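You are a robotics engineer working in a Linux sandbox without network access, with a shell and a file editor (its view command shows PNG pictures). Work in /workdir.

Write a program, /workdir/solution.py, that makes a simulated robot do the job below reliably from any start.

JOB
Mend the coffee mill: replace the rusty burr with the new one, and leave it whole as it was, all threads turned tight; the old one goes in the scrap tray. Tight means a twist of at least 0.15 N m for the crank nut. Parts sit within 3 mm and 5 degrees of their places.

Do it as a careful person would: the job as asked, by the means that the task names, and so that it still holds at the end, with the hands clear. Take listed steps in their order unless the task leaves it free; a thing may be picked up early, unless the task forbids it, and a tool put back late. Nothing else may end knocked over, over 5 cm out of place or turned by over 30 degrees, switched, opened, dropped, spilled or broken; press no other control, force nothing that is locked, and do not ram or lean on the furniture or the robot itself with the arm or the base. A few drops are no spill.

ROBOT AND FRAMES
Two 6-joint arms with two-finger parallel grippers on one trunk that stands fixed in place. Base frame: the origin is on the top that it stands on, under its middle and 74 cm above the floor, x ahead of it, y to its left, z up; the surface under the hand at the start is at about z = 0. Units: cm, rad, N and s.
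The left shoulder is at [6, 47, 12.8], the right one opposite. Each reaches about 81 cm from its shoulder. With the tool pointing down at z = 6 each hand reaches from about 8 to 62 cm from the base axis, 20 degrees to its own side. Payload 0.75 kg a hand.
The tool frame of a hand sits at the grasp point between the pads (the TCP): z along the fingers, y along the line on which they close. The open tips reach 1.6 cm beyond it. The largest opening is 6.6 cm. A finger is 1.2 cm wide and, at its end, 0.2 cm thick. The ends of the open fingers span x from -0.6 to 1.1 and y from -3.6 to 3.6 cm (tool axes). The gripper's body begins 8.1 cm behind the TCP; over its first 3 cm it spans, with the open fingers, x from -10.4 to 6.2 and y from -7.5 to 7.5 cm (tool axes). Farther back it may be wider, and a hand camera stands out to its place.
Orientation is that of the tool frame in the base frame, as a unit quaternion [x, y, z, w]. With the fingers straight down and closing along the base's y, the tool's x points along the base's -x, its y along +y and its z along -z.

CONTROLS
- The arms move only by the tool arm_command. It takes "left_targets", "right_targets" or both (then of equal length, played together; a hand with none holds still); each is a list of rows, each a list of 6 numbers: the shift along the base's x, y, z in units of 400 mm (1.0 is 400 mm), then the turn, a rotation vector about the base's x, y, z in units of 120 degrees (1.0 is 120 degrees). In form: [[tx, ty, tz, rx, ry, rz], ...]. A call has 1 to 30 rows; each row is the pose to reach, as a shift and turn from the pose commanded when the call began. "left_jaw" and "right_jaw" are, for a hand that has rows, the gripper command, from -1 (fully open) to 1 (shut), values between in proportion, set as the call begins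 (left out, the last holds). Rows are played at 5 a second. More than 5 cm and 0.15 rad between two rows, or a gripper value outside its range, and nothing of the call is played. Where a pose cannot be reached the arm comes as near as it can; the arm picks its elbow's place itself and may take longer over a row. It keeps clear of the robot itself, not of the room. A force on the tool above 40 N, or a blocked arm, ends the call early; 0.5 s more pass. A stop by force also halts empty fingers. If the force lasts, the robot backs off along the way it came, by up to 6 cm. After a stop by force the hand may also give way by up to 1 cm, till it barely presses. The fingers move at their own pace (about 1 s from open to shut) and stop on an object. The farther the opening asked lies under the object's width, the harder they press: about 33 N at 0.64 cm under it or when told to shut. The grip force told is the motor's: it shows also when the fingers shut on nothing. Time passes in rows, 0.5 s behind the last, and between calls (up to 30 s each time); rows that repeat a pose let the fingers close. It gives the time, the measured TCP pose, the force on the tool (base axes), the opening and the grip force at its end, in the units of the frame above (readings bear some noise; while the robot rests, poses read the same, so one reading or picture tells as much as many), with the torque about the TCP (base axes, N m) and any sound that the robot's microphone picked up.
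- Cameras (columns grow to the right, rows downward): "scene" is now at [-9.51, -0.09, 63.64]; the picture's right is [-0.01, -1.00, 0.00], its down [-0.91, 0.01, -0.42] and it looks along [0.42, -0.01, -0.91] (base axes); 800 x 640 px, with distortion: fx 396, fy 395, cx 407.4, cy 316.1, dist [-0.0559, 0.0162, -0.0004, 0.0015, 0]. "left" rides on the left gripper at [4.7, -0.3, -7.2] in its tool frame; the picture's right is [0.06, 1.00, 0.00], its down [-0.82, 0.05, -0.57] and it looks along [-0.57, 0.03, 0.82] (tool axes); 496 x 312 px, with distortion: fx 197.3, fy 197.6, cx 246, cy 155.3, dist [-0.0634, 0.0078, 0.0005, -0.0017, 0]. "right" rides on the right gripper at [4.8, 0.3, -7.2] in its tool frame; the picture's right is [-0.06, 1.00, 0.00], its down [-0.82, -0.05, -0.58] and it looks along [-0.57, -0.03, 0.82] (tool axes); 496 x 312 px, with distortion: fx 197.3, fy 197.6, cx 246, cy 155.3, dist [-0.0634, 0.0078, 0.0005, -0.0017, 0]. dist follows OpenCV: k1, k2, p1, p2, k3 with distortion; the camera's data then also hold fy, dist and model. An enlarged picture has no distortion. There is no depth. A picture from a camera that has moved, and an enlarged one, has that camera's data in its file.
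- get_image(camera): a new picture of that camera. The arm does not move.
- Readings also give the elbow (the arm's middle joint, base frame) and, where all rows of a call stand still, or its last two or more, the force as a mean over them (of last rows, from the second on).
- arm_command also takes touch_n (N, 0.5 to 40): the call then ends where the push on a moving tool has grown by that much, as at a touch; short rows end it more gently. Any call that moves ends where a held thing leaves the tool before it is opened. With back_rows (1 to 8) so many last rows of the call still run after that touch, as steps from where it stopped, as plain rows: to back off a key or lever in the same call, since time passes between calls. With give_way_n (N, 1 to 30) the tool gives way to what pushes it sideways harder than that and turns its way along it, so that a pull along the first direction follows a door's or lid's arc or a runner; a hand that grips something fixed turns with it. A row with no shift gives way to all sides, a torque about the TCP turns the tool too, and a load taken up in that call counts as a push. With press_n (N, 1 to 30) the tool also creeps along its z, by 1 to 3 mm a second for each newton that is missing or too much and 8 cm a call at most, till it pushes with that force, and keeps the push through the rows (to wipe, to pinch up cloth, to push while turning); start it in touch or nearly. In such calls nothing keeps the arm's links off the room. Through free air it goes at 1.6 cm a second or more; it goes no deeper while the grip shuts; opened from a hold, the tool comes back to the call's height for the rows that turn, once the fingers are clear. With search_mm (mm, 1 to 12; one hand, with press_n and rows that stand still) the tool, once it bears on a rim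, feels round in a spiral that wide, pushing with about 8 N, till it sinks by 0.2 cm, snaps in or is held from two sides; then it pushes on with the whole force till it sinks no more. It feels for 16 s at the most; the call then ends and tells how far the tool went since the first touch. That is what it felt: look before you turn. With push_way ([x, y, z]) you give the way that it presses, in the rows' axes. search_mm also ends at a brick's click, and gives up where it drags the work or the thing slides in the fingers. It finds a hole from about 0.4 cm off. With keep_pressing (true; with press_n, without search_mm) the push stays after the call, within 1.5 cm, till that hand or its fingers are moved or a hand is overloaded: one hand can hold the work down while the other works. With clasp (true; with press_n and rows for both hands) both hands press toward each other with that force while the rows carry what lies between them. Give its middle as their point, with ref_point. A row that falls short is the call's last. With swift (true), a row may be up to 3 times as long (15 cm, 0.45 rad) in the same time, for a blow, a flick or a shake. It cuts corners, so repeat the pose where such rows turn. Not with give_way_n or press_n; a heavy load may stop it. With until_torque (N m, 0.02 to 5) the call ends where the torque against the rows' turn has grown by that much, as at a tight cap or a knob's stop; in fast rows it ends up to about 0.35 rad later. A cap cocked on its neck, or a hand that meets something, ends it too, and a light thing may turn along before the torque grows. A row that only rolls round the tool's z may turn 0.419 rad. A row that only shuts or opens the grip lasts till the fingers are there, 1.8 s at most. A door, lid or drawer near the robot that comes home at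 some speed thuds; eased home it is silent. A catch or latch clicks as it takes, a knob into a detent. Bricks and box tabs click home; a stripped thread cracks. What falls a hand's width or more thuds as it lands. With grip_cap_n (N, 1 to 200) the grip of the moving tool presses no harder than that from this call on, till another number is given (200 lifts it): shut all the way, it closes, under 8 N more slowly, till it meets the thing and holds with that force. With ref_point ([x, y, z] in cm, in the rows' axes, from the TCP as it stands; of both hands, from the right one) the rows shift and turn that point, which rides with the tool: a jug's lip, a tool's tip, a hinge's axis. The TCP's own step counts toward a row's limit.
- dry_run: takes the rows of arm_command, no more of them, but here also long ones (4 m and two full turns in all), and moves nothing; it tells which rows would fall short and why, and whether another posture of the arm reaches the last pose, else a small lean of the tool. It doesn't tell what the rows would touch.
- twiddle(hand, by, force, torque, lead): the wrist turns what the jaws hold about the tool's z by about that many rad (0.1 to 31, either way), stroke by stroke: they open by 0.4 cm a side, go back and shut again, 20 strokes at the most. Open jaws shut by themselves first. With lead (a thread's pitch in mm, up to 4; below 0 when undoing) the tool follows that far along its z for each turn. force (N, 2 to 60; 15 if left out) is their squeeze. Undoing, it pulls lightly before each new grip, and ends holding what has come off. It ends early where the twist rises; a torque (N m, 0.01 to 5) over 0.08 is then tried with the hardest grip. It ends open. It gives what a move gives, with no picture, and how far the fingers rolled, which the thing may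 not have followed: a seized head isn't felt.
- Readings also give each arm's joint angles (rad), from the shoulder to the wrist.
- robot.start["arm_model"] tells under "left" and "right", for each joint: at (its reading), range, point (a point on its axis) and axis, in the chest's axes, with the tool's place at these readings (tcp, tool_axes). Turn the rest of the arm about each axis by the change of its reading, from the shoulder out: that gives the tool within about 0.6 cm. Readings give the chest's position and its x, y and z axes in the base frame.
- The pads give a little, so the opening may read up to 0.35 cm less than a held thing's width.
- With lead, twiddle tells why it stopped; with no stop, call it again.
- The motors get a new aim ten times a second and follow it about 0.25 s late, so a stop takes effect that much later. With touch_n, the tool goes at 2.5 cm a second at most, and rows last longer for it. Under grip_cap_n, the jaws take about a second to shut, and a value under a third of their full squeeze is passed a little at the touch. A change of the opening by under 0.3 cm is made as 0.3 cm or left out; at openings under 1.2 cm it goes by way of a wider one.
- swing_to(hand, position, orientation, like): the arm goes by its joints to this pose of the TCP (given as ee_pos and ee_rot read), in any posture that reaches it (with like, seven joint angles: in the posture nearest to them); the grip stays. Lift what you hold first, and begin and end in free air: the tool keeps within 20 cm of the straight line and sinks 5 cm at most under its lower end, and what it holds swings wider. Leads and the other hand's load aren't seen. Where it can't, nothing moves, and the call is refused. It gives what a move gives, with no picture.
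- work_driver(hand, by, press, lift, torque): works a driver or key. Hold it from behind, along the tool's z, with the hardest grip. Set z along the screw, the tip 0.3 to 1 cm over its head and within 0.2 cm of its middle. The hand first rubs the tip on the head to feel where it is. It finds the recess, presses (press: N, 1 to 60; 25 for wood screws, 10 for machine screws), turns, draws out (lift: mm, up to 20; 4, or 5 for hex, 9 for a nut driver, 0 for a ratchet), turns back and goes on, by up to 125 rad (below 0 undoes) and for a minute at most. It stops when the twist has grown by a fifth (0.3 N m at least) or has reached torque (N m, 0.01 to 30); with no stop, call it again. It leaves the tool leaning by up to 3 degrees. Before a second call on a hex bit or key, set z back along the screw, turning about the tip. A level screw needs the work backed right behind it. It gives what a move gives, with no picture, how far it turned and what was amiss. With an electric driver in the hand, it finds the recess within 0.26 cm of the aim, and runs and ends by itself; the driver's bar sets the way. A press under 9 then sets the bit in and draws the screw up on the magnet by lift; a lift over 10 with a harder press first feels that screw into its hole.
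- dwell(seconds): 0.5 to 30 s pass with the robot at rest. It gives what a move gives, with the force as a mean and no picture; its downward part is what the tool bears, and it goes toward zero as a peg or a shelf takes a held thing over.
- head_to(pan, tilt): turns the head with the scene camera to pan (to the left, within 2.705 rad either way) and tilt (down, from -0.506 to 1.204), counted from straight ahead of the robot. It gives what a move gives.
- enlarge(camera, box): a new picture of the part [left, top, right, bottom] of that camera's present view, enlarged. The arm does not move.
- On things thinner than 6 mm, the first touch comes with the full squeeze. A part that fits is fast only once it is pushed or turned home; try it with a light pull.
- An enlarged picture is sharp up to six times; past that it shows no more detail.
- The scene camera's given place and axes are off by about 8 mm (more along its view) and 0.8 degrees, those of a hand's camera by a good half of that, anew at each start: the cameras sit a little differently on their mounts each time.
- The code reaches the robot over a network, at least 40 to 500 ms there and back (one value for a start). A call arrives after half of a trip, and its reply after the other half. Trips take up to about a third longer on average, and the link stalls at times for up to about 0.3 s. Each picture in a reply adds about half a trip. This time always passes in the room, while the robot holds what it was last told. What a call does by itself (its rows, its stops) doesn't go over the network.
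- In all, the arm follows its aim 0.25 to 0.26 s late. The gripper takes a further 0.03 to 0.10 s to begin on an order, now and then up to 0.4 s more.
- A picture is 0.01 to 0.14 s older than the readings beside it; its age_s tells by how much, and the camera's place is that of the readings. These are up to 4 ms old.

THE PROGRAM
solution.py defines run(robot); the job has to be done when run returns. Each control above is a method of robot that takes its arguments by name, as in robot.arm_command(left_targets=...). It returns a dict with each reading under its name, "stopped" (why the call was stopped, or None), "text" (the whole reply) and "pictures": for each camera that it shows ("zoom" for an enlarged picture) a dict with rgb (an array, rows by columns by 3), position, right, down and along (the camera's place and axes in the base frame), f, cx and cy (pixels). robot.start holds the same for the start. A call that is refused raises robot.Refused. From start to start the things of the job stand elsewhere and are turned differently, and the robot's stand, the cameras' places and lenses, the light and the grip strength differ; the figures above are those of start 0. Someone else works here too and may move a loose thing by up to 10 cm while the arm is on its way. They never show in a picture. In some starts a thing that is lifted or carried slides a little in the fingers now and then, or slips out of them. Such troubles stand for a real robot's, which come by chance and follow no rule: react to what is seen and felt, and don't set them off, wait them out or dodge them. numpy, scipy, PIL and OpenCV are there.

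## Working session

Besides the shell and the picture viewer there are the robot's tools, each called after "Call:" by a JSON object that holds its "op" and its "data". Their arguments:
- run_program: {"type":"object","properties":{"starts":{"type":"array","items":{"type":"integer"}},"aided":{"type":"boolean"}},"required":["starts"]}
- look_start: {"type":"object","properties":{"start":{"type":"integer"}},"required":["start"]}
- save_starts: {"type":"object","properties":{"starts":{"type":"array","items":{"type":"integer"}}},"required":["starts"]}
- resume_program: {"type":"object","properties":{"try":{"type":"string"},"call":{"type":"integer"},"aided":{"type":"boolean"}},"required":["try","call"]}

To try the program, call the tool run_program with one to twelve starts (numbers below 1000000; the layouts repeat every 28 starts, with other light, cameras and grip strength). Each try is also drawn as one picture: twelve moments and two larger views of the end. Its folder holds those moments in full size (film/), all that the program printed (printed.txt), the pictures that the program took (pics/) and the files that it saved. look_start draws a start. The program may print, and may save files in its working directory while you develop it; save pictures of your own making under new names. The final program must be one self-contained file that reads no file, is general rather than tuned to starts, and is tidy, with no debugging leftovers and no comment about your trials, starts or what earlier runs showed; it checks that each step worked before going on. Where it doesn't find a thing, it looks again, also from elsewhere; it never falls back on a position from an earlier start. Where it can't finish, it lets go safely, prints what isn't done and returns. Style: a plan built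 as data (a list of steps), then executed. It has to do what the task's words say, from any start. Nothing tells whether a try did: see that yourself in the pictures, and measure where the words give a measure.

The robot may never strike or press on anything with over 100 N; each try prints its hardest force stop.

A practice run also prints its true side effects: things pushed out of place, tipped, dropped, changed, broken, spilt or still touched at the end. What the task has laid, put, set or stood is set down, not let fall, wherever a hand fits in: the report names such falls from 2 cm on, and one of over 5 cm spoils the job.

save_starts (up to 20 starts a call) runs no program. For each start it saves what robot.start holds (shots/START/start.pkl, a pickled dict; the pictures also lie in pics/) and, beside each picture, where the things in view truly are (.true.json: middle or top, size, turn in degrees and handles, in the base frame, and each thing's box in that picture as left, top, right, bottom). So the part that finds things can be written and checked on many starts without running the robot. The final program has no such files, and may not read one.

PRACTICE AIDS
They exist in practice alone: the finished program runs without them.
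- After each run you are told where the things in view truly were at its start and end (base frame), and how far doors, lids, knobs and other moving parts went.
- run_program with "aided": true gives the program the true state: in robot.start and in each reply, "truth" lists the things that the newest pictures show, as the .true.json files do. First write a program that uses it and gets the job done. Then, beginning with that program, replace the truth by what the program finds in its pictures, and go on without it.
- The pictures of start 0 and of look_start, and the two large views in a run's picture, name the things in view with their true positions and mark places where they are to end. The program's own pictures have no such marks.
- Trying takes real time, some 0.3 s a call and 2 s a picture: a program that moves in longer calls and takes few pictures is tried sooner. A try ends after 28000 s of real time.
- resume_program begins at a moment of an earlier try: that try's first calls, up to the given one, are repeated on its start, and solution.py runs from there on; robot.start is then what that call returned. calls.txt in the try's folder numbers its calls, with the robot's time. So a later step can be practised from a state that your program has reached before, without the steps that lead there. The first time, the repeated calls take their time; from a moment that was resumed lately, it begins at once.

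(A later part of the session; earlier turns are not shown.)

```bash
cd /workdir && cat arm.py && cat dev.py head.py lq.sh
```

```text
# ---------------------------------------------------------------- the arms

JOINTS = [0, 1, 3, 4, 5, 6]
ARM_LENGTH = 59.0
HAND_LENGTH = 20.0


class Mishap(Exception):
    """Something did not go as expected."""


def between(a, b, pace, turn_pace, least=1):
    """Evenly spaced poses after a, up to b."""
    step = gap(b, a)
    count = max(least, int(np.ceil(max(np.linalg.norm(step[:3]) / pace, np.linalg.norm(step[3:]) / turn_pace))))
    return [moved(a, step * (i + 1) / count) for i in range(count)]


def upright(point, yaw=0.0):
    """A tool pose with the fingers down; the camera looks from behind towards yaw."""
    return placed(point, yaw) @ DOWN


def rows_of(steps):
    return (np.array(steps) / np.repeat([40, np.radians(120)], 3)).tolist()


class Arm:
    """Moves one arm through true poses, allowing for its joints' offsets, sag and friction."""

    def __init__(self, robot, name):
        self.robot, self.name, self.side = robot, name, 1 if name == "left" else -1
        self.model = robot.start["arm_model"][name]
        self.chest = rigid(robot.start["chest position"])
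        self.shoulder = carry(self.chest, self.model["point"][1])
        self.offsets, self.trim, self.way = np.zeros(6), np.zeros(6), np.zeros(6)
        self.note(robot.start)
        self.sync()

    def note(self, reply):
        self.last, key = reply, self.name + "_"
        self.read = rigid(reply[key + "ee_pos"], Rotation.from_quat(reply[key + "ee_rot"]).as_rotvec())
        self.angles = np.array(reply[key + "joint angles"])[JOINTS]
        self.opening = reply[key + "opening"]
        return reply

    def chain(self, angles):
        """The tool's pose at these angles, and how it shifts and turns for one rad of each joint."""
        pose, axes, points = self.chest, [], []
        for i, angle in zip(JOINTS, angles):
            axis, point = unit(np.array(self.model["axis"][i])), np.array(self.model["point"][i])
            axes.append(pose[:3, :3] @ axis)
            points.append(carry(pose, point))
            pose = pose @ rigid(point, axis * (angle - self.model["at"][i])) @ rigid(-point)
        pose = pose @ rigid(self.model["tcp"], Rotation.from_matrix(np.transpose(self.model["tool_axes"])).as_rotvec())
        return pose, np.vstack([np.cross(axes, pose[:3, 3] - points).T, np.transpose(axes)])

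    def bias(self, angles, offsets):
        """What takes a pose as it is read to the true one."""
        return self.chain(angles + offsets)[0] @ inv(self.chain(angles)[0])

    @property
    def pose(self):
        return self.bias(self.angles, self.offsets) @ self.read

    def yaw(self, pose):
        """The yaw of a tool pose, counted within the wrist's range."""
        x, y = pose[:2, 3] - self.shoulder[:2]
        return np.arctan2(y, x) + wrap(yaw_of(pose @ DOWN) - np.arctan2(y, x))

    def ceiling(self, pose):
        """How high the TCP gets over the place of this pose, with the fingers down."""
        room = ARM_LENGTH ** 2 - np.sum((pose[:2, 3] - self.shoulder[:2]) ** 2)
        return self.shoulder[2] - HAND_LENGTH + np.sqrt(max(room, 0))

    def lead(self, slopes, way):
        """How far each joint's aim must lie from it, to move that way against weight and friction."""
        reach = np.linalg.norm(slopes[:2, 0])
        middle = np.array([0, -0.52 * reach, -5, 0, 0, 0])
        friction = np.array([2.5, 2 + 0.42 * reach, 6, 2.5, 5, 3.5])
        return (middle + friction * way) / 1000 + self.trim

    def resting_aim(self):
        """The command that keeps the arm where it is."""
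        slopes = self.chain(self.angles)[1]
        return moved(self.read, slopes @ self.lead(slopes, 0))

    def sync(self):
        """Makes the commanded pose a known one."""
        self.aim = self.resting_aim()
        self.note(self.robot.swing_to(hand=self.name, position=self.aim[:3, 3].tolist(),
                                      orientation=Rotation.from_matrix(self.aim[:3, :3]).as_quat().tolist(),
                                      like=self.last[self.name + "_joint angles"]))

    def command(self, steps, opening=None, **options):
        """Plays shifts and turns from the commanded pose; tells whether all were played."""
        if opening is not None:
            options[self.name + "_jaw"] = float(np.clip(1 - opening / 3.3, -1, 1))
        options[self.name + "_targets"] = rows_of(steps)
        stopped = self.note(self.robot.arm_command(**options))["stopped"]
        if "out of reach" in self.last["text"]:
            self.sync()
            raise Mishap(f"the {self.name} hand falls short")
        self.aim = self.resting_aim() if stopped else moved(self.aim, steps[-1])
        if stopped and not ("until_torque" in options and "torque" in stopped):
            raise Mishap(stopped)
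        return not stopped

    def trace(self, path):
        """For each true pose of a path: the pose as it would read, the joints' angles and their slopes."""
        angles, residue = self.angles, gap(self.read, self.chain(self.angles)[0])
        for pose in path:
            for _ in range(2):
                read = inv(self.bias(angles, self.offsets)) @ pose
                end, slopes = self.chain(angles)
                angles = angles + np.clip(np.linalg.solve(slopes, gap(read, end) - residue), -0.3, 0.3)
            yield read, angles, slopes

    def reaches(self, path):
        """Tells whether the arm can follow the path, and does so without straightening its wrist."""
        reads, angles, _ = zip(*self.trace(path))
        if min(each[4] for each in angles) < min(0.3, self.angles[4] - 0.08):
            return False
        steps = [gap(read, self.aim) for read in reads[::-(len(reads) // 20 + 1)][::-1]]
        return "short" not in self.robot.dry_run(**{self.name + "_targets": rows_of(steps)})["text"]

    def follow(self, path, rest=True, **options):
        """Moves through true poses, one a row. With rest, each joint ends in the middle of its friction."""
        mark, aims = self.angles, [self.aim]
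        for read, angles, slopes in self.trace(path):
            turned = np.abs(angles - mark) > 0.003
            self.way = np.where(turned, np.sign(angles - mark), self.way)
            mark = np.where(turned, angles, mark)
            aims += between(aims[-1], moved(read, slopes @ self.lead(slopes, self.way)), 4.9, 0.145)
        aims = aims[1:] + aims[-1:]
        if rest:
            self.way = np.zeros(6)
            aims.append(moved(read, slopes @ self.lead(slopes, 0)))
        while aims:
            turns = np.abs([self.yaw(aim) - self.yaw(self.aim) for aim in aims[:30]])
            count = int(np.argmax(turns > 2.8)) or len(turns)
            self.command([gap(aim, self.aim) for aim in aims[:count]], **options)
            aims = aims[count:]

    def line(self, a, b, pace):
        """Poses after a, up to b, turning the way that the wrist allows."""
        turn = self.yaw(b) - self.yaw(a)
        unturned = moved(b, np.r_[0, 0, 0, 0, 0, -turn])
        poses = between(a, unturned, pace, 0.12, max(1, int(np.ceil(abs(turn) / 0.125))))
        return [moved(pose, np.r_[0, 0, 0, 0, 0, turn * (i + 1) / len(poses)]) for i, pose in enumerate(poses)]

    def go(self, *poses, pace=3.0, **options):
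        path = [self.pose]
        for pose in poses:
            path += self.line(path[-1], pose, pace)
        self.follow(path[1:], **options)

    def settle(self, goal, within, tries=6):
        """Comes at the goal again and again, every joint moving, till it is within so much of it."""
        for count in range(tries):
            miss, slopes = gap(goal, self.pose), self.chain(self.angles)[1]
            if np.linalg.norm(miss[:2]) < within and abs(miss[2]) < 2.5 * within:
                return
            if count:
                share = 0.25 + 0.5 * ramp(np.linalg.norm(miss[:3]), 0.2, 0.5)
                self.trim = np.clip(self.trim + share * np.linalg.solve(slopes, np.clip(miss, -0.6, 0.6)), -0.02, 0.02)
            back = moved(goal, -slopes @ [0.010, 0, 0.02, 0.012, -0.025, 0.012])
            self.follow([*between(self.pose, back, 3, 0.12), back, *between(back, goal, 9, 9, 3)])

    def lower(self, goal, pace):
        """Goes down to the goal, and on by what it falls short."""
        self.go(goal, pace=pace)
        short = self.pose[2, 3] - goal[2, 3]
        if short > 0.12:
            self.go(raised(goal, -min(short, 0.35)))

    def roll(self, angle, rise=0.0, pace=0.3, **options):
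        """Turns the last joint alone, anticlockwise as seen from above."""
        count = int(np.ceil(abs(angle) / pace))
        whole = np.r_[0, 0, rise, -self.aim[:3, 2] * angle]
        return self.command([whole * min(i + 1, count) / count for i in range(count + 1)], **options)

    def jaws(self, opening, **options):
        self.command(np.zeros((2, 6)), opening=opening, **options)


class Hand(Arm):
    """An arm with its camera. Each sight of the mill improves joint offsets, camera mount and the mill's place."""

    def __init__(self, robot, name):
        pic = robot.start["pictures"][name]
        shot = Shot(pic)
        self.given = inv(rigid(robot.start[name + "_ee_pos"], Rotation.from_quat(robot.start[name + "_ee_rot"]).as_rotvec())) @ shot.pose
        super().__init__(robot, name)
        self.mount = fit_mount(shot, self.opening, self.given)[0]
        self.lens = shot
        self.mill, self.stand = np.eye(4), np.zeros(3)
        self.doubt = np.diag(np.square([0.015, 0.015, 0.02, 0.035, 0.035, 0.035, 0, 0, 0] + [0.04] * 3 + [0.006] * 3))
        self.part = self.hold = self.width = self.lay = None

    def expect(self, mill):
        """Takes the scene camera's word for where the mill stands."""
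        self.mill, self.stand = mill, np.r_[mill[:2, 3], yaw_of(mill)]
        self.doubt[6:9] = self.doubt[:, 6:9] = 0
        self.doubt[6:9, 6:9] = np.diag(np.square([1.1, 1.1, 0.012]))

    def holds(self):
        return self.part is not None and abs(self.opening - self.width) < 0.45

    def look(self, points, margin):
        """A picture from the hand of these points and a margin round them, with the camera's true pose."""
        points = carry(inv(self.pose @ self.mount), points)
        box = self.lens.box_round(points, margin)
        shot = Shot(self.robot.enlarge(camera=self.name, box=box)["pictures"]["zoom"], self.lens.top)
        shot.pose = self.pose @ self.mount
        cover_fingers(shot, inv(self.mount), self.opening)
        return shot

    def sight(self, shot, outline, least, shifted):
        """Fits the mill in a picture just taken; tells whether at least this share of its outline was there."""
        def seen(state):
            camera = self.bias(self.angles, state[:6]) @ self.read @ rigid(state[9:12], state[12:]) @ self.mount
            return inv(camera) @ placed((*state[6:8], 0), state[8]) @ rigid((0, 0, 12))

        state = np.r_[self.offsets, self.stand, np.zeros(6)]
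        doubt = self.doubt + np.diag(np.square([0.0004] * 6 + ([4, 4, 0.25] if shifted else [0.03, 0.03, 0.002]) + [0] * 6))
        middle = seen(state)
        slopes = np.column_stack([gap(inv(middle) @ seen(state + 1e-4 * e), np.eye(4)) / 1e-4 for e in np.eye(15)])
        prior = slopes @ doubt @ slopes.T + np.diag(np.square([0.03] * 3 + [0.002] * 3))
        fit = find_mill(shot, outline, middle @ rigid((0, 0, -12)), prior)
        if fit.share < least or fit.support < (60 if shifted and np.linalg.norm(fit.nudge[:2]) > 0.3 else 15):
            return False
        gain = doubt @ slopes.T @ inv(prior)
        self.offsets, self.stand, shift, turn = np.split(state + gain @ fit.nudge, [6, 9, 12])
        self.mount = rigid(shift, turn) @ self.mount
        self.doubt = doubt - gain @ (prior - fit.doubt) @ gain.T
        shot.pose = self.pose @ self.mount
        mill = shot.pose @ fit.pose
        self.mill = placed(carry(mill, (0, 0, 15)) - (0, 0, 15), yaw_of(mill))
        return True

    def route(self, goal):
        """The way up, across and down to the goal, high over the mill where it leads near it."""
        start, hang = self.pose, max(1.6, *carry(self.hold, self.part.hull)[:, 2]) if self.part else 1.6
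        across = self.line(start, goal, 3.0)
        near = min(np.linalg.norm(pose[:2, 3] - self.mill[:2, 3]) for pose in [start, *across]) < 13.5
        level = hang + (TIP_Z + 1.8 if near else 7.0)
        path = [start.copy(), *across]
        for pose in path:
            pose[2, 3] = min(max(pose[2, 3], level), self.ceiling(pose))
        return [*between(start, path[0], 3, 0.12), *path[1:], *between(path[-1], goal, 3, 0.12)]

    def travel(self, goal, **options):
        self.follow(self.route(goal), **options)


# ======== development wrapper
import pickle, time, traceback, io, types
np.set_printoptions(precision=2,suppress=True,linewidth=200)
D=types.SimpleNamespace(n=0,calls=0,truth=None,t=0,job=None,pic=None,loose=False)
NAMES={'nut':'crank nut','crank':'mill crank','ring':'setting ring','sleeve':'spacer sleeve','hopper':'bean hopper','rusty burr':'rusty burr','new burr':'new burr'}
def log(*a):
    with open('log.txt','a') as f: print(*[round(float(x),2) if isinstance(x,(float,np.floating)) else x for x in a],file=f)
def tru(name):
    for t in D.truth or []:
        if t['name']==NAMES.get(name,name) and 'centre' in t: return f"TRUE {t['centre']} y{t['yaw']:.0f} t{t['tilt']} z{t['foot_top_z'][0]}"
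    return ''
def dbg(tag,*a):
    if a and isinstance(a[0],Arm):
        s=a[0];r=s.last;k=s.name
        e=f"err={gap(s.pose,a[1])*[1,1,1,57.3,57.3,57.3]}" if len(a)>1 else f"yaw={np.degrees(s.yaw(s.pose)):.0f}"
        log(f" {tag} {k[0]} c{D.calls} t={D.t:.0f} p={s.pose[:3,3]} {e} F={np.array(r[k+'_wrist_force'])} Tz={r[k+'_torque'][2]} o={s.opening} g={r[k+'_gripper_force']} {r['stopped'] or ''} {r.get('sound') or ''}")
    else: log(' '+tag,*a)
class Spy:
    def __init__(s,robot): s.r=robot;s.start=robot.start;s.Refused=robot.Refused
    def __getattr__(s,k):
        def call(**kw):
            r=getattr(s.r,k)(**kw);D.calls+=1;D.t=r.get('time_s',D.t)
            for l in r['text'].split('\n'):
                if 'sound' in l.lower() or 'heard' in l.lower() or 'short' in l.lower(): log('   TEXT',D.calls,l[:200])
            if r.get('pictures'):
                D.n+=1;p=dict(list(r['pictures'].values())[0]);D.truth=r.get('truth');p.update(truth=D.truth,tag=D.step+' '+kw['camera'][0],t=D.t,calls=[]);D.pic=p
                h=D.job and dict(left=D.job.hands[0],right=D.job.hands[1]).get(kw['camera'])
                if h: p['top']=h.lens.top;p['hand']=dict(name=h.name,angles=h.angles,offsets=h.offsets,mount=h.mount,given=h.given,opening=h.opening,hold=h.hold,part=h.part and h.part.name,mill=h.mill,aim=h.aim)
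                dump()
            return r
        return call
def dump(): pickle.dump(D.pic,open(f'p{D.n:03d}.pkl','wb'))
_find_part=find_part
def find_part(shot,part,guess,*a):
    f=_find_part(shot,part,guess,*a);held=[h for h in D.job.hands if h.part is part]
    D.pic['calls'].append(dict(kind='held' if held else 'part',part=part.name,guess=guess,args=a,pose=shot.pose,clear=np.packbits(shot.clear),fit=f and f.pose,mount=held[0].mount if held else None));dump()
    if f is None: log(f'  p{D.n} {part.name} NONE',tru(part.name));return f
    Q=(held[0].mount if held else shot.pose)@f.pose
    log(f"  p{D.n} {'held' if held else 'see'} {part.name} sh={f.share:.2f} su={f.support:.0f} {Q[:3,3]} {np.degrees(np.r_[Q[:2,2],yaw_of(Q)]).round(1)}",tru(part.name))
    return f
_find_loose=find_loose
def find_loose(shot,part,point,reach):
    F=_find_loose(shot,part,point,reach)
    D.pic['calls'].append(dict(kind='loose',part=part.name,point=point,reach=reach,tumbled=part.tumbled,pose=shot.pose,clear=np.packbits(shot.clear),fit=F[0].pose if F else None,fall=F[0].fall if F else None));dump()
    if not F: log(f'  p{D.n} {D.pic["tag"][-1]} loose {part.name} NONE',tru(part.name));return F
    f=F[0];Q=shot.pose@f.pose;G=[g for g in F if g.fall!=f.fall]
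    log(f"  p{D.n} {D.pic['tag'][-1]} loose {part.name} r{reach:.0f} sh={f.share:.2f} sc={f.score:.2f}",f"next={G[0].score:.2f}" if G else '',f.fall[:2] if f.fall else 'up',Q[:3,3],f"y{np.degrees(yaw_of(Q)):.0f}",tru(part.name))
    return F
_find_mill=find_mill
def find_mill(shot,outline,guess,doubt):
    f=_find_mill(shot,outline,guess,doubt);D.mf=f
    if D.job and D.pic: D.pic['calls'].append(dict(kind='mill',guess=guess,doubt=doubt,stack=[p.name for p in D.job.stack],rise=D.job.rise,clear=np.packbits(shot.clear),fit=f.pose,pose=shot.pose));dump()
    return f
_sight=Hand.sight
def sight(s,shot,outline,least,shifted):
    ok=_sight(s,shot,outline,least,shifted);f=D.mf
    log(f"  p{D.n} mill {s.name[0]} {'' if ok else 'FAIL'}{'SHIFTED' if shifted else ''} sh={f.share:.2f} su={f.support:.0f} d={f.nudge*[1,1,1,57.3,57.3,57.3]} at={s.mill[:3,3]} {np.degrees(yaw_of(s.mill)):.1f}",tru('coffee mill'))
    return ok
Hand.sight=sight
class Pk(pickle.Pickler):
    def persistent_id(s,o):
        if isinstance(o,Spy): return 'robot'
        if o is DOWN: return 'DOWN'
        if isinstance(o,(type,types.FunctionType)) and globals().get(getattr(o,'__name__','')) is o and o.__module__==__name__: return o.__name__
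def run(robot):
    spy=Spy(robot);first=0;D.step='init'
    if RESUME:
        u=pickle.Unpickler(open(RESUME,'rb'));u.persistent_load=lambda k:spy if k=='robot' else globals()[k]
        job,first,D.n,D.calls,spy.start=u.load()
        for h in job.hands: h.lens=Shot(spy.start['pictures'][h.name])
    else: job=Job(spy)
    D.job=job
    try:
        for i,(step,name) in list(enumerate(PLAN))[first:LAST]:
            D.step=f'{step} {name}';log(f'STEP {i} {D.step} call={D.calls} t={D.t:.0f} pics={D.n}')
            Pk(open(f's{i}.pkl','wb')).dump((job,i,D.n,D.calls,spy.start))
            if not job.do(step,name): log('GAVE UP');job.give_up();break
        log(f'END call={D.calls} t={D.t:.0f} pics={D.n}',*[np.degrees(h.offsets) for h in job.hands])
        Pk(open(f's{i+1}.pkl','wb')).dump((job,i+1,D.n,D.calls,spy.start))
    except Exception: log(traceback.format_exc())
"""Mends the coffee mill: takes it apart, swaps the rusty burr for the new one and builds it up again.

Things are found by fitting their outlines to edges in the pictures. Each sight of the mill also
corrects the arm's joint offsets, so that a part can be lowered over the spindle by eye.
PLAN lists the steps; each checks its own result and is begun again after a mishap.
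"""
#!/bin/bash
# lq.sh run : compact log
grep -v "TEXT.*short" runs/$1/log.txt | sed -E 's/ +/ /g;s/\[ /[/g;s/; the commanded.*//;s/TRUE/T/;s/F=.*o=/o=/;s/ sh=/ /;s/ su=/ /;s/ sc=/ S/;s/ next=/ n/;s/d=\[[^]]*\] //;s/ g=.*//' | cut -c1-${W:-140}
```

```bash
cd /workdir && cat models.py
```

```text
# ---------------------------------------------------------------- shapes (cm)

PLATE_Z = 7.27
TIP_Z = 17.14
KNOB_REACH = 4.6
MILL_FOOT = [(x, y, z) for x in (-6.7, 6.7) for y in (-6.7, 6.7) for z in (0, 1)]
MILL_BODY = [(x, y, z) for x in (-6.1, 6.1) for y in (-6.1, 6.1) for z in (0, PLATE_Z)]
SPINDLE = [(x, y, z) for x in (-1, 1) for y in (-1, 1) for z in (PLATE_Z, 18)]
KNOB = [(1.08, 0.7), (1.49, 1.1), (2.7, 1.1), (3.11, 0.69)]
CRANK_ARM = [(x, z) for x in (-0.62, 0.62) for z in (0.2, 0.66)]
CRANK_LEAN = rigid((0, 0, 0.056), (-0.047, 0, 0))
DOWN = rigid(turn=(0, np.pi, 0))


def solid(y, corners, count=16):
    """Points on circles (z, radius) about an upright axis at this y."""
    angles = np.arange(count) * 2 * np.pi / count
    return np.array([(r * np.cos(a), y + r * np.sin(a), z) for z, r in corners for a in angles])


def finger_outline(tool, opening):
    edges = (((0.918, 0.272, 1.367), (1.4, 1.281, -1.0), 25),
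             ((-1.736, 0.452, -3.0), (-0.093, -0.003, 1.533), 30),
             ((0.053, -0.002, 1.535), (0.736, 0.005, 1.543), 8))
    curves = []
    for a, b, count in edges:
        a, b = np.add(a, (0, opening / 2, 0)), np.add(b, (0, opening / 2, 0))
        curves += [line("dark", tool, a, b, count), line("dark", tool, b * (1, -1, 1), a * (1, -1, 1), count)]
    return curves


def cover_fingers(shot, tool, opening):
    finger = np.array([(0.88, 0, 1.55), (0.92, 0.27, 1.37), (1.8, 2.2, -3),
                       (-0.09, 0, 1.53), (-1.74, 0.45, -3), (-1.74, 2.5, -3)])
    for side in (1, -1):
        shot.cover(carry(tool, (finger + (0, opening / 2, 0)) * (1, side, 1)))


def hand_points(opening):
    """Points on the fingers and on the underside of the gripper's body, in the tool frame."""
    levels = ((1.6, 0.6, 0.2), (0, 1.0, 0.9), (-1.5, 1.4, 1.6), (-3, 1.8, 2.5), (-5.5, 2.0, 3.5))
    fingers = [(x * wide, side * (opening / 2 + y * thick), z)
               for z, wide, thick in levels for x in (-1, 0, 1) for y in (0, 1) for side in (-1, 1)]
    return np.vstack([fingers, grid((8.3, 2.075), (7.5, 1.875), (0, 1)) + (-2.1, 0, -8.1)])


def body_outline(mill, hopper):
    """The mill's two plates against the work top."""
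    eye, bevel, curves = inv(mill)[:3, 3], 0.25, []
    for half, low, high, other_z, other_half in ((5.99, 6.43, PLATE_Z, 0.3, 6.75), (6.61, 0, 1.0, 7.0, 6.15)):
        for quarter in range(4):
            side = mill @ placed((0, 0, 0), quarter * np.pi / 2)
            z = low + bevel if inv(side)[0, 3] > half else high - bevel
            edge = line("teal", side, (half - bevel, half - 0.3, z), (half - bevel, 0.3 - half, z), 40, swell=bevel)
            sight = carry(inv(mill), edge.points) - eye
            sight = sight[:, :2] / sight[:, 2:]
            edge.seen = np.abs(eye[:2] + sight * (other_z - eye[2])).max(axis=1) > other_half
            if hopper:
                edge.seen &= np.linalg.norm(eye[:2] + sight * (12.6 - eye[2]), axis=1) > 4.55
            curves.append(edge)
    return curves


def tip_outline(mill):
    """The threaded end of the spindle."""
    return [circle("any", mill, 0.298, TIP_Z, 24), circle("any", mill, 0.395, 16.98, 24, -1),
            *flanks("any", mill, (15.9, 0.395), (16.98, 0.395), 8)]


def teeth(kind, pose, inner, outer, z, near=False):
    """An edge of a disc with twelve pointed teeth; near keeps the flanks that face the camera."""
    a = np.arange(1, 26) * np.pi / 12
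    corners = np.column_stack([np.cos(a), np.sin(a)]) * np.where(np.arange(25) % 2, inner, outer)[:, None]
    runs = np.repeat(corners[:-1] - corners[1:], 2, axis=0)
    points = np.repeat(corners[1:], 2, axis=0) + runs * np.tile([0.3, 0.7], 24)[:, None]
    seen = np.sum((inv(pose)[:2, 3] - points) * runs[:, ::-1] * (-1, 1), axis=1) > 0 if near else True
    return Curve(kind, carry(pose, np.insert(points, 2, z, axis=1)), unit(runs) @ pose[:3, :2].T, seen)


def flutes(pose, radius, depth, z, twist):
    """The near side of an edge with twelve rounded teeth."""
    def at(a):
        return np.column_stack([np.cos(a + twist), np.sin(a + twist)]) * (radius - depth * np.cos(12 * a))[:, None]

    a = (np.arange(72) + 0.5) * np.pi / 36
    seen = unit(at(a)) @ unit(inv(pose)[:2, 3]) > 0.2
    runs = unit(at(a - 0.01) - at(a + 0.01)) @ pose[:3, :2].T
    return Curve("any", carry(pose, np.insert(at(a), 2, z, axis=1)), runs, seen, 1.5)


def bore(pose, z):
    return [circle("any", pose, 0.572, z, 32), circle("any", pose, 0.452, z - 0.12, 24, weight=0.5)]


def rim(pose):
    return [circle("brass", pose, 4.295, 5.52, 80, -1, swell=0.08), circle("any", pose, 4.295, 4.6, 80, 1, swell=0.08)]


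def nut_outline(pose):
    return [circle("any", pose, 1.204, 1.7, 48, 1), circle("any", pose, 1.246, 1.68, 48, -1),
            circle("any", pose, 0.444, 1.7, 32), circle("any", pose, 1.26, 0.42, 48, 1, weight=0.5)]


def crank_outline(pose):
    """The crank, leaning towards its knob as it does when it rests."""
    pose = pose @ CRANK_LEAN
    knob = pose @ rigid((0, KNOB_REACH, 0))
    return [circle("any", pose, 1.178, 1.39, 48), circle("any", pose, 1.19, 0.0, 48, 1, weight=0.5), *bore(pose, 1.4),
            line("any", pose, (0.63, 3.4, 0.6), (0.63, 1.4, 0.6), 12),
            line("any", pose, (-0.63, 1.4, 0.6), (-0.63, 3.4, 0.6), 12),
            circle("warm", knob, 1.1, 2.32, 32, -1, False), circle("any", knob, 0.7, 3.06, 24, 0, False, weight=0.5)]


def clamped_crank_outline(pose):
    """What shows of the crank under the tight nut."""
    return [line("any", pose, (0.638, 3.4, 0.766), (0.638, 1.5, 0.766), 16),
            line("any", pose, (-0.638, 1.5, 0.766), (-0.638, 3.4, 0.766), 16),
            circle("warm", pose @ rigid((0, KNOB_REACH, 0)), 0.84, 2.513, 32, -1, False, swell=0.3)]


def ring_outline(pose):
    return [teeth("any", pose, 1.642, 1.904, 0.98), teeth("dark", pose, 1.642, 1.904, 0.015, near=True), *bore(pose, 1.0)]


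def sleeve_outline(pose):
    return [circle("any", pose, 0.9, 1.78, 48), circle("any", pose, 0.89, 0.0, 48, 1), *bore(pose, 1.8),
            *flanks("any", pose, (0.1, 0.9), (1.7, 0.9), 6)]


def hopper_outline(pose):
    curves = [circle("any", pose, 0.867, 4.39, 32), circle("any", pose, 2.04, 2.54, 48), *bore(pose, 4.4), *rim(pose)]
    for third in (1, 3, 5):
        spoke = pose @ placed((0, 0, 3.77), third * np.pi / 3)
        curves += [line("any", spoke, (1.1, 0.18, 0), (2.8, 0.18, 0), 10), line("any", spoke, (2.8, -0.18, 0), (1.1, -0.18, 0), 10)]
    return curves


def worn_burr_outline(pose):
    return [circle("any", pose, 0.886, 2.97, 48), circle("warm", pose, 1.855, 0.0, 64, 1), *bore(pose, 3.0)]


def sharp_burr_outline(pose):
    return [circle("any", pose, 0.886, 2.97, 48), *bore(pose, 3.0),
            flutes(pose, 1.796, 0.141, 0.02, 0), flutes(pose, 1.027, 0.085, 1.66, 0.313)]


class Part:
    """A piece of the mill, with its frame at the foot of its bore.

    outline, colour: how it looks when it stands. seat: the height of its foot on the mill.
    height, width: of its hub. grip: the TCP's height over its foot in a grip.
    period: the turn after which it looks the same, if it is not round. profile: its (z, radius) corners.
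    falls: the other ways it can lie, each with its turns about x and y in degrees, and the point
    (y, z) and the width at which it is then gripped.
    """

    def __init__(self, name, outline, colour, seat, height, width, grip, period, profile, falls):
        self.name, self.outline, self.colour, self.period, self.falls = name, outline, colour, period, falls
        self.seat, self.height, self.width, self.grip = seat, height, width, grip
        self.crank = name == "crank"
        self.bodies = [(0, profile)] + [(KNOB_REACH, KNOB)] * self.crank
        self.hull = np.vstack([solid(y, corners) for y, corners in self.bodies])
        self.place = self.fall = self.home_yaw = None
        self.tumbled, self.decoys = False, []

    def middle(self):
        """The point of the work top under its middle."""
        return carry(self.place, self.hull.mean(axis=0)) * (1, 1, 0)

    def pieces(self):
        """The convex pieces of its shape."""
        pieces = [solid(y, pair) for y, corners in self.bodies for pair in zip(corners, corners[1:])]
        return pieces + [[(x, y, z) for x, z in CRANK_ARM for y in (0, 5)]] * self.crank

    def contains(self, points):
        """Which of these points, given in its own frame, lie inside it."""
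        x, y, z = np.moveaxis(points, -1, 0)
        inside = self.crank & (np.abs(x) < 0.59) & (np.abs(y - 2.6) < 2.6) & (np.abs(z - 0.43) < 0.2)
        for middle, corners in self.bodies:
            inside |= np.hypot(x, y - middle) < np.interp(z, *np.transpose(corners), 0, 0) - 0.03
        return inside

    def shape_outline(self, pose):
        """The edges of its shape that the camera sees, however it lies."""
        curves = [circle("any", pose, 0.5, z, 14) for z in (0, self.bodies[0][1][-1][0]) if z <= self.height]
        curves += [line("any", pose, (x, 1.2, z), (x, 5, z), 10) for x, z in CRANK_ARM if self.crank]
        for y, corners in self.bodies:
            body = pose @ rigid((0, y, 0))
            curves += [circle("any", body, r, z, 24 if r < 2 else 48) for z, r in corners]
            for low, high in zip(corners, corners[1:]):
                if high[0] > low[0]:
                    curves += flanks("any", body, low, high, 3 if high[0] < low[0] + 0.75 else 8)
        points = carry(inv(pose), np.concatenate([c.points for c in curves]))
        rays = points[:, None] + unit(inv(pose)[:3, 3] - points)[:, None] * np.geomspace(0.15, 7, 14)[:, None]
        clear = ~self.contains(rays).any(axis=1)
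        for curve, seen in zip(curves, np.split(clear, np.cumsum([len(c.points) for c in curves]))):
            curve.seen = curve.seen & seen
        return curves


def make_parts():
    hub, falls = [(1.66, 1.08), (1.66, 0.9), (3.0, 0.9)], [(112, 0, 0, 2.5, 1.9), (180, 0, 0, 0.3, 3.7)]
    return {row[0]: Part(*row) for row in (
        ("nut", nut_outline, is_brass, 15.87, 1.7, 2.5, 1.9, None,
         [(0, 0.78), (0.41, 0.78), (0.41, 1.27), (1.7, 1.27)], [(90, 0, 0, 1.05, 2.5), (180, 0, 0, 1.0, 2.5)]),
        ("crank", crank_outline, is_steel, 14.47, 1.4, 2.4, 1.85, 2 * np.pi,
         [(0, 1.19), (1.4, 1.19)], [(0, 90, 4.6, 2.1, 2.2), (0, -90, 4.6, 2.1, 2.2), (20, 180, 0, 0.6, 2.4)]),
        ("ring", ring_outline, is_iron, 13.47, 1.0, 3.8, 1.72, np.pi / 6,
         [(0, 1.8), (1.0, 1.8)], []),
        ("sleeve", sleeve_outline, is_steel, 11.67, 1.8, 1.8, 2.05, None,
         [(0, 0.9), (1.8, 0.9)], [(90, 0, 0, 0.9, 1.8)]),
        ("hopper", hopper_outline, is_brass, PLATE_Z, 4.4, 1.8, 5.2, 2 * np.pi / 3,
         [(0, 2.22), (2.7, 2.22), (4.67, 4.37), (5.6, 4.37)], [(68, 0, 0, 4.1, 1.8), (180, 0, 0, 1.0, 4.4)]),
        ("rusty burr", worn_burr_outline, is_rust, PLATE_Z, 3.0, 1.8, 3.75, None, [(0, 1.87), *hub], falls),
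        ("new burr", sharp_burr_outline, is_steel, PLATE_Z, 3.0, 1.8, 3.75, np.pi / 6, [(0, 1.58), (0, 1.87), *hub], falls))}


# ---------------------------------------------------------------- finding things

CELL = 0.4
MAP = np.stack(np.meshgrid(np.arange(-6, 50, CELL), np.arange(-56, 56, CELL), indexing="ij"), axis=-1)


def refine(shot, outline, guess, pivot, doubt, start=None, reaches=(5, 3, 2, 2)):
    """Fits a pose in the camera's frame. doubt is the covariance of the guess's nudge."""
    root = np.linalg.cholesky(doubt)
    start = None if start is None else np.linalg.solve(root, start)
    fit = Fit(lambda u: [(shot, c) for c in outline(nudged(guess, root @ u, pivot))], np.ones(6), start, reaches)
    fit.nudge, fit.doubt = root @ fit.x, root @ np.linalg.inv(fit.info) @ root.T
    fit.pose = nudged(guess, fit.nudge, pivot)
    return fit


def peaks(points, scores, apart, count):
    """The indices of the best points that lie apart from each other."""
    scores, found = scores.copy(), []
    while len(found) < count and scores.max() > 0:
        found.append(int(np.argmax(scores)))
        scores[np.linalg.norm(points - points[found[-1]], axis=1) < apart] = 0
    return found


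def likeness(shot, colour, points, shifts):
    """For each shift, the share of the points that it lays on this colour, and how much the light varies there."""
    shares, changes = [], []
    for some in np.array_split(shifts, len(shifts) // 20000 + 1):
        uv = shot.project(points[:, None] + some)
        seen, colours = shot.within(uv), shot.colours(uv)
        shares.append(np.sum(colour(colours) * seen, axis=0) / np.maximum(seen.sum(axis=0), len(points) / 2))
        changes.append(ramp(light(colours).std(axis=0), 0.02, 0.08) * seen.mean(axis=0))
    return np.concatenate(shares), np.concatenate(changes)


def standing_fits(shot, part, guess, reach, spread, turn):
    """Fits of the part within reach (x, y, z) and turn of a guess in the camera's frame."""
    pixel, axes, wide = np.linalg.norm(carry(guess, (0, 0, part.height))) / shot.f, guess[:3, :3], max(reach) > 1
    shifts = grid((reach[0], 1.5 * pixel), (reach[1], 1.5 * pixel), (reach[2], 0.12))
    face = carry(guess, solid(0, [(part.height, 0.285 + 0.23 * part.width)], 10))
    scores = 0.05 * likeness(shot, part.colour, face, shifts @ axes.T)[0]
    if wide:
        hole = carry(guess, solid(0, [(part.height, 0.1), (part.height, 0.75)], 5))
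        busy = likeness(shot, part.colour, hole, shifts @ axes.T)[1]
        shifts, scores, busy = (each[(scores > 0.015) | (busy > 0.7)] for each in (shifts, scores, busy))
        ground = carry(guess, solid(0, [(part.height / 2, part.hull[:, 0].max() + 1.2)], 10))
        scores = 4 * scores - 0.2 * likeness(shot, part.colour, ground, shifts @ axes.T)[0] + 0.2 * busy
        best = np.argsort(-scores)[:30000]
        shifts, scores = shifts[best], scores[best]
    if not len(shifts):
        return []
    scores += shift_scores(shot, [c for c in part.outline(guess) if not part.period or c.round], shifts @ axes.T)
    yaws = grid((min(turn, part.period / 2), 0.05))[:, 0] if part.period else [0.0]
    near, fits = grid((2 * pixel, pixel), (2 * pixel, pixel), (0, 1)) @ axes.T, []
    for index in peaks(shifts, scores, 0.3, 6 if wide else 3):
        tries = []
        for yaw in yaws:
            pose = guess @ placed(shifts[index], yaw)
            score = shift_scores(shot, part.outline(pose), near)
            tries.append((score.max(), rigid(near[np.argmax(score)]) @ pose))
        pose = max(tries, key=lambda t: t[0])[1]
        start = np.r_[0, 0, shifts[index, 2], 0, 0, 0]
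        fit = refine(shot, part.outline, pose @ rigid(-start[:3]), part.height, np.diag(np.square(spread)), start, (3, 2, 2))
        fit.fall = None
        fits.append(fit)
    return fits


def find_part(shot, part, guess, reach, spread, turn):
    return max(standing_fits(shot, part, guess, reach, spread, turn), key=lambda fit: fit.support, default=None)


def find_clamped_crank(shot, seat):
    """Fits the crank's turn about its seat, which is given in the camera's frame."""
    near = grid((0.06, 0.06), (0.06, 0.06), (0, 1)) @ seat[:3, :3].T
    guess = max((seat @ placed((0, 0, 0), yaw) for yaw in np.arange(-np.pi, np.pi, 0.03)),
                key=lambda pose: shift_scores(shot, clamped_crank_outline(pose), near).max())
    return refine(shot, clamped_crank_outline, guess, 0, np.diag(np.square([0.03, 0.03, 0.05, 0.005, 0.005, 0.1])))


def filling(shot, part, pose):
    """How much more the picture differs from its ground just inside the part's shape than just outside."""
    mask = np.zeros(shot.clear.shape, np.uint8)
    for piece in part.pieces():
        cv2.fillConvexPoly(mask, cv2.convexHull(np.int32(np.round(shot.project(carry(pose, piece))))), 1)
    depth = cv2.distanceTransform(mask, cv2.DIST_L2, 3) - cv2.distanceTransform(1 - mask, cv2.DIST_L2, 3)
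    inner, outer, ground = (np.log(shot.rgb[(np.abs(depth - at) < width) & (shot.clear > 0)] + 0.04)
                            for at, width in ((3.5, 2.5), (-3.5, 2.5), (-12, 8)))
    if min(len(inner), len(outer), len(ground)) < 20:
        return 0.0

    def strange(colours):
        change = colours - np.median(ground, axis=0)
        return np.mean(np.maximum(ramp(change.std(axis=1), 0.015, 0.04), ramp(np.abs(change.mean(axis=1) + 0.2), 0.55, 0.8)))

    return strange(inner) - strange(outer)


def fallen_fits(shot, part, point, reach, fall):
    """Fits of the part, fallen that way within reach of a point of the work top."""
    view = inv(shot.pose)
    pixel = np.linalg.norm(carry(view, point)) / shot.f
    cells = grid((reach, 2.5 * pixel), (reach, 2.5 * pixel), (0, 1))
    y, corners = part.bodies[-1]
    core = np.array([0, y, np.average([z for z, _ in corners], weights=[r ** 2 for _, r in corners])])
    rest = rigid(turn=(np.radians(fall[0]), 0, 0)) @ rigid(turn=(0, np.radians(fall[1]), 0)) @ rigid(-core)
    rest = raised(rest, -carry(rest, part.hull)[:, 2].min())
    patch = unit(grid((1, 1), (1, 1), (0, 1))) * 0.6 * max(r for _, r in corners)
    shares, changes = likeness(shot, is_brass if part.crank else part.colour, carry(view, point + carry(rest, core) + patch), cells @ view[:3, :3].T)
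    scores = shares + 0.5 * changes
    best = np.argsort(-scores)[:6000]
    shifts, fits = cells[best[scores[best] > 0.3]], []
    if not len(shifts):
        return fits
    yaws = np.linspace(0, 2 * np.pi, 48 if part.crank else 1 if fall[0] == 180 else 24, endpoint=False)
    outlines = [[curve.thinned(2) for curve in part.shape_outline(view @ placed(point, yaw) @ rest)] for yaw in yaws]
    scores = np.concatenate([shift_scores(shot, curves, shifts @ view[:3, :3].T, 2) for curves in outlines])
    tries = np.array([(*shift[:2], np.cos(yaw), np.sin(yaw)) for yaw in yaws for shift in shifts])
    for x, y, cos, sin in tries[peaks(tries, scores, 0.8, 5)]:
        fit = refine(shot, lambda pose: part.shape_outline(pose @ rest), view @ placed(point + (x, y, 0), np.arctan2(sin, cos)),
                     0, np.diag(np.square([0.3, 0.3, 0.2, 0.015, 0.015, 0.12])), None, (4, 3, 3, 2))
        fit.pose, fit.fall = fit.pose @ rest, fall
        fits.append(fit)
    return fits


def find_loose(shot, part, point, reach):
    """Fits of a loose part within reach of a point of the work top, the best first."""
    view = inv(shot.pose)
    coarse = shot.coarser(np.linalg.norm(carry(view, point)) / 0.06)
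    fits = standing_fits(shot, part, view @ placed(point), (reach, reach, 0), [0.3, 0.3, 0.25, 0.01, 0.01, 0.1], np.pi)
    for fall in part.falls * part.tumbled:
        fits += fallen_fits(coarse, part, np.asarray(point, float), reach, fall)
    fits = [fit for fit in fits if fit.support > 15]
    for fit in fits:
        fit.score = fit.share + 0.5 * filling(coarse, part, fit.pose)
    return sorted(fits, key=lambda fit: -fit.score)


def fit_mount(shot, opening, given):
    """The true pose of a hand's camera in its tool frame, from the outline of the fingers."""
    def mount(x):
        return rigid(x[:3]) @ given @ rigid(turn=x[3:])

    shifts = grid((1.2, 0.06), (1.2, 0.06), (0, 1))
    shift = shifts[np.argmax(shift_scores(shot, finger_outline(inv(given), opening), shifts, 3))]
    fit = Fit(lambda x: [(shot, c) for c in finger_outline(inv(mount(x)), opening)],
              [0.4] * 3 + [0.006] * 3, np.r_[-given[:3, :3] @ shift, 0, 0, 0], (14, 10, 8, 5, 3, 2, 2))
    return mount(fit.x), fit


def find_mill(shot, outline, guess, doubt):
    """Fits the mill, searching as far round the guess as its doubt asks: first its plates, then its lean."""
    def best(starts, reaches):
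        fits = [refine(shot, outline, guess, 12, doubt, start, reaches) for start in starts]
        return max(fits, key=lambda fit: fit.support * fit.share)

    plates = np.array([[1, 0, 0, 0, -7, 0], [0, 1, 0, 7, 0, 0], [0, 0, 0, 0, 0, 1]])
    spread = plates @ doubt @ plates.T
    sigma = np.sqrt(np.diag(spread))
    if sigma[:2].max() < 0.25:
        return best([None], (6, 4, 3, 2, 2))
    step = 4 * np.linalg.norm(carry(guess, (0, 0, PLATE_Z))) / shot.f
    shifts = grid((min(3.5 * sigma[0], 12), step), (min(3.5 * sigma[1], 12), step), (0, 1))
    tries, scores = [], []
    for yaw in grid((min(3 * sigma[2], 0.75), 0.06))[:, 0]:
        curves = [c.thinned(4) for c in outline(guess @ placed((0, 0, 0), yaw)) if len(c.points) >= 40]
        scores.append(shift_scores(shot, curves, shifts @ guess[:3, :3].T, 5) + 1e-6)
        tries.append(shifts + (0, 0, yaw))
    tries = np.concatenate(tries)
    fit = best(tries[peaks(tries * (1, 1, 6), np.concatenate(scores), 0.7, 5)] @ inv(spread) @ plates @ doubt,
               (14, 10, 8, 6, 4, 3, 2, 2))
    if fit.share > 0.8 or doubt[3, 3] < 0.01 ** 2:
        return fit
    return best([fit.nudge + (7 * b, -7 * a, 0, a, b, 0) for a, b in grid((0.08, 0.04), (0.08, 0.04))], (10, 8, 6, 4, 3, 2, 2))


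def top_view(shot, z, image=None):
    """The picture, or an image made from it, on the cells of the map, taken to lie at height z."""
    uv = shot.project(carry(inv(shot.pose), np.dstack([MAP, np.full(MAP.shape[:2], z)])))
    return cv2.remap(shot.rgb if image is None else image, np.float32(uv), None, cv2.INTER_LINEAR)


def cells_of(points):
    """The row and the column of the map under each point."""
    cells = np.int32(np.round((points[..., :2] - MAP[0, 0]) / CELL))
    return np.clip(cells[..., 0], 0, MAP.shape[0] - 1), np.clip(cells[..., 1], 0, MAP.shape[1] - 1)


def overlap(heights, points):
    """How deep the points reach into what stands on the map."""
    heights = heights[cells_of(points)]
    return np.sqrt(np.sum(np.clip(heights - points[..., 2], 0, 1) * (heights > 0), axis=-1))


def mill_in_scene(shot, hopper):
    """The mill's place from its teal plate and, if that is on it, its brass hopper; or None."""
    def outline(mill):
        return body_outline(mill, hopper) + rim(mill @ rigid((0, 0, PLATE_Z))) * hopper

    likeness = cv2.GaussianBlur(is_teal(top_view(shot, PLATE_Z)), (0, 0), 4 / CELL)
    if hopper:
        likeness *= cv2.GaussianBlur(is_brass(top_view(shot, 12.9)), (0, 0), 3 / CELL)
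    guess = inv(shot.pose) @ rigid((*MAP.reshape(-1, 2)[np.argmax(likeness)], 0))
    fit = find_mill(shot, outline, guess, np.diag(np.square([2, 2, 0.5, 0.015, 0.015, 0.25])))
    mill = shot.pose @ fit.pose
    return placed(carry(mill, (0, 0, 8)) * (1, 1, 0), yaw_of(mill)) if fit.share > 0.4 else None


def largest_patch(mask):
    """The convex hull of the mask's largest patch."""
    labels, hull = cv2.connectedComponents(np.uint8(mask))[1], np.zeros(mask.shape, np.uint8)
    if labels.any():
        cells = np.argwhere(labels == np.argmax(np.bincount(labels.ravel())[1:]) + 1)
        cv2.fillConvexPoly(hull, cv2.convexHull(np.int32(cells[:, ::-1])), 1)
    return hull > 0


def tray_in_scene(shot):
    """The middle of the red scrap tray's floor and whether a thing lies in it; or None."""
    colours = top_view(shot, 2.0)
    tray = largest_patch(cv2.morphologyEx(np.uint8(is_red(colours) > 0.5), cv2.MORPH_CLOSE, np.ones((5, 5))))
    if tray.sum() * CELL ** 2 < 120:
        return None
    thing = (distance_transform_edt(tray) * CELL > 1.3) & (redness(colours) < 0.75) & (light(colours) < 0.58)
    thing = cv2.morphologyEx(np.uint8(thing), cv2.MORPH_OPEN, np.ones((2, 2)))
    return np.r_[cv2.minAreaRect(np.float32(MAP[tray]))[0], 0.4], thing.sum() * CELL ** 2 > 4.5


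def bare_cells(shot, covered, dark):
    """Where the picture shows bare work top; the answers for covered and for dark cells are given."""
    colours = cv2.blur(top_view(shot, 0), (2, 2))
    bare = (np.abs(warmth(colours)) < 0.22) & (greenness(colours) > -0.11)
    bare = np.where(top_view(shot, 0, shot.clear) == 0, covered, np.where(light(colours) < 0.4, dark, bare))
    return cv2.medianBlur(np.uint8(bare), 3) > 0


def widened(image, radius):
    size = 2 * round(radius / CELL) + 1
    return cv2.dilate(np.float32(image), cv2.getStructuringElement(cv2.MORPH_ELLIPSE, (size, size)))


def detail(shot):
    """How much fine detail the picture shows round each cell of the map."""
    fine = light(np.abs(cv2.GaussianBlur(shot.rgb, (0, 0), 1) - cv2.GaussianBlur(shot.rgb, (0, 0), 2.5)))
    return top_view(shot, 1, cv2.GaussianBlur(fine * shot.clear, (0, 0), 4))
```

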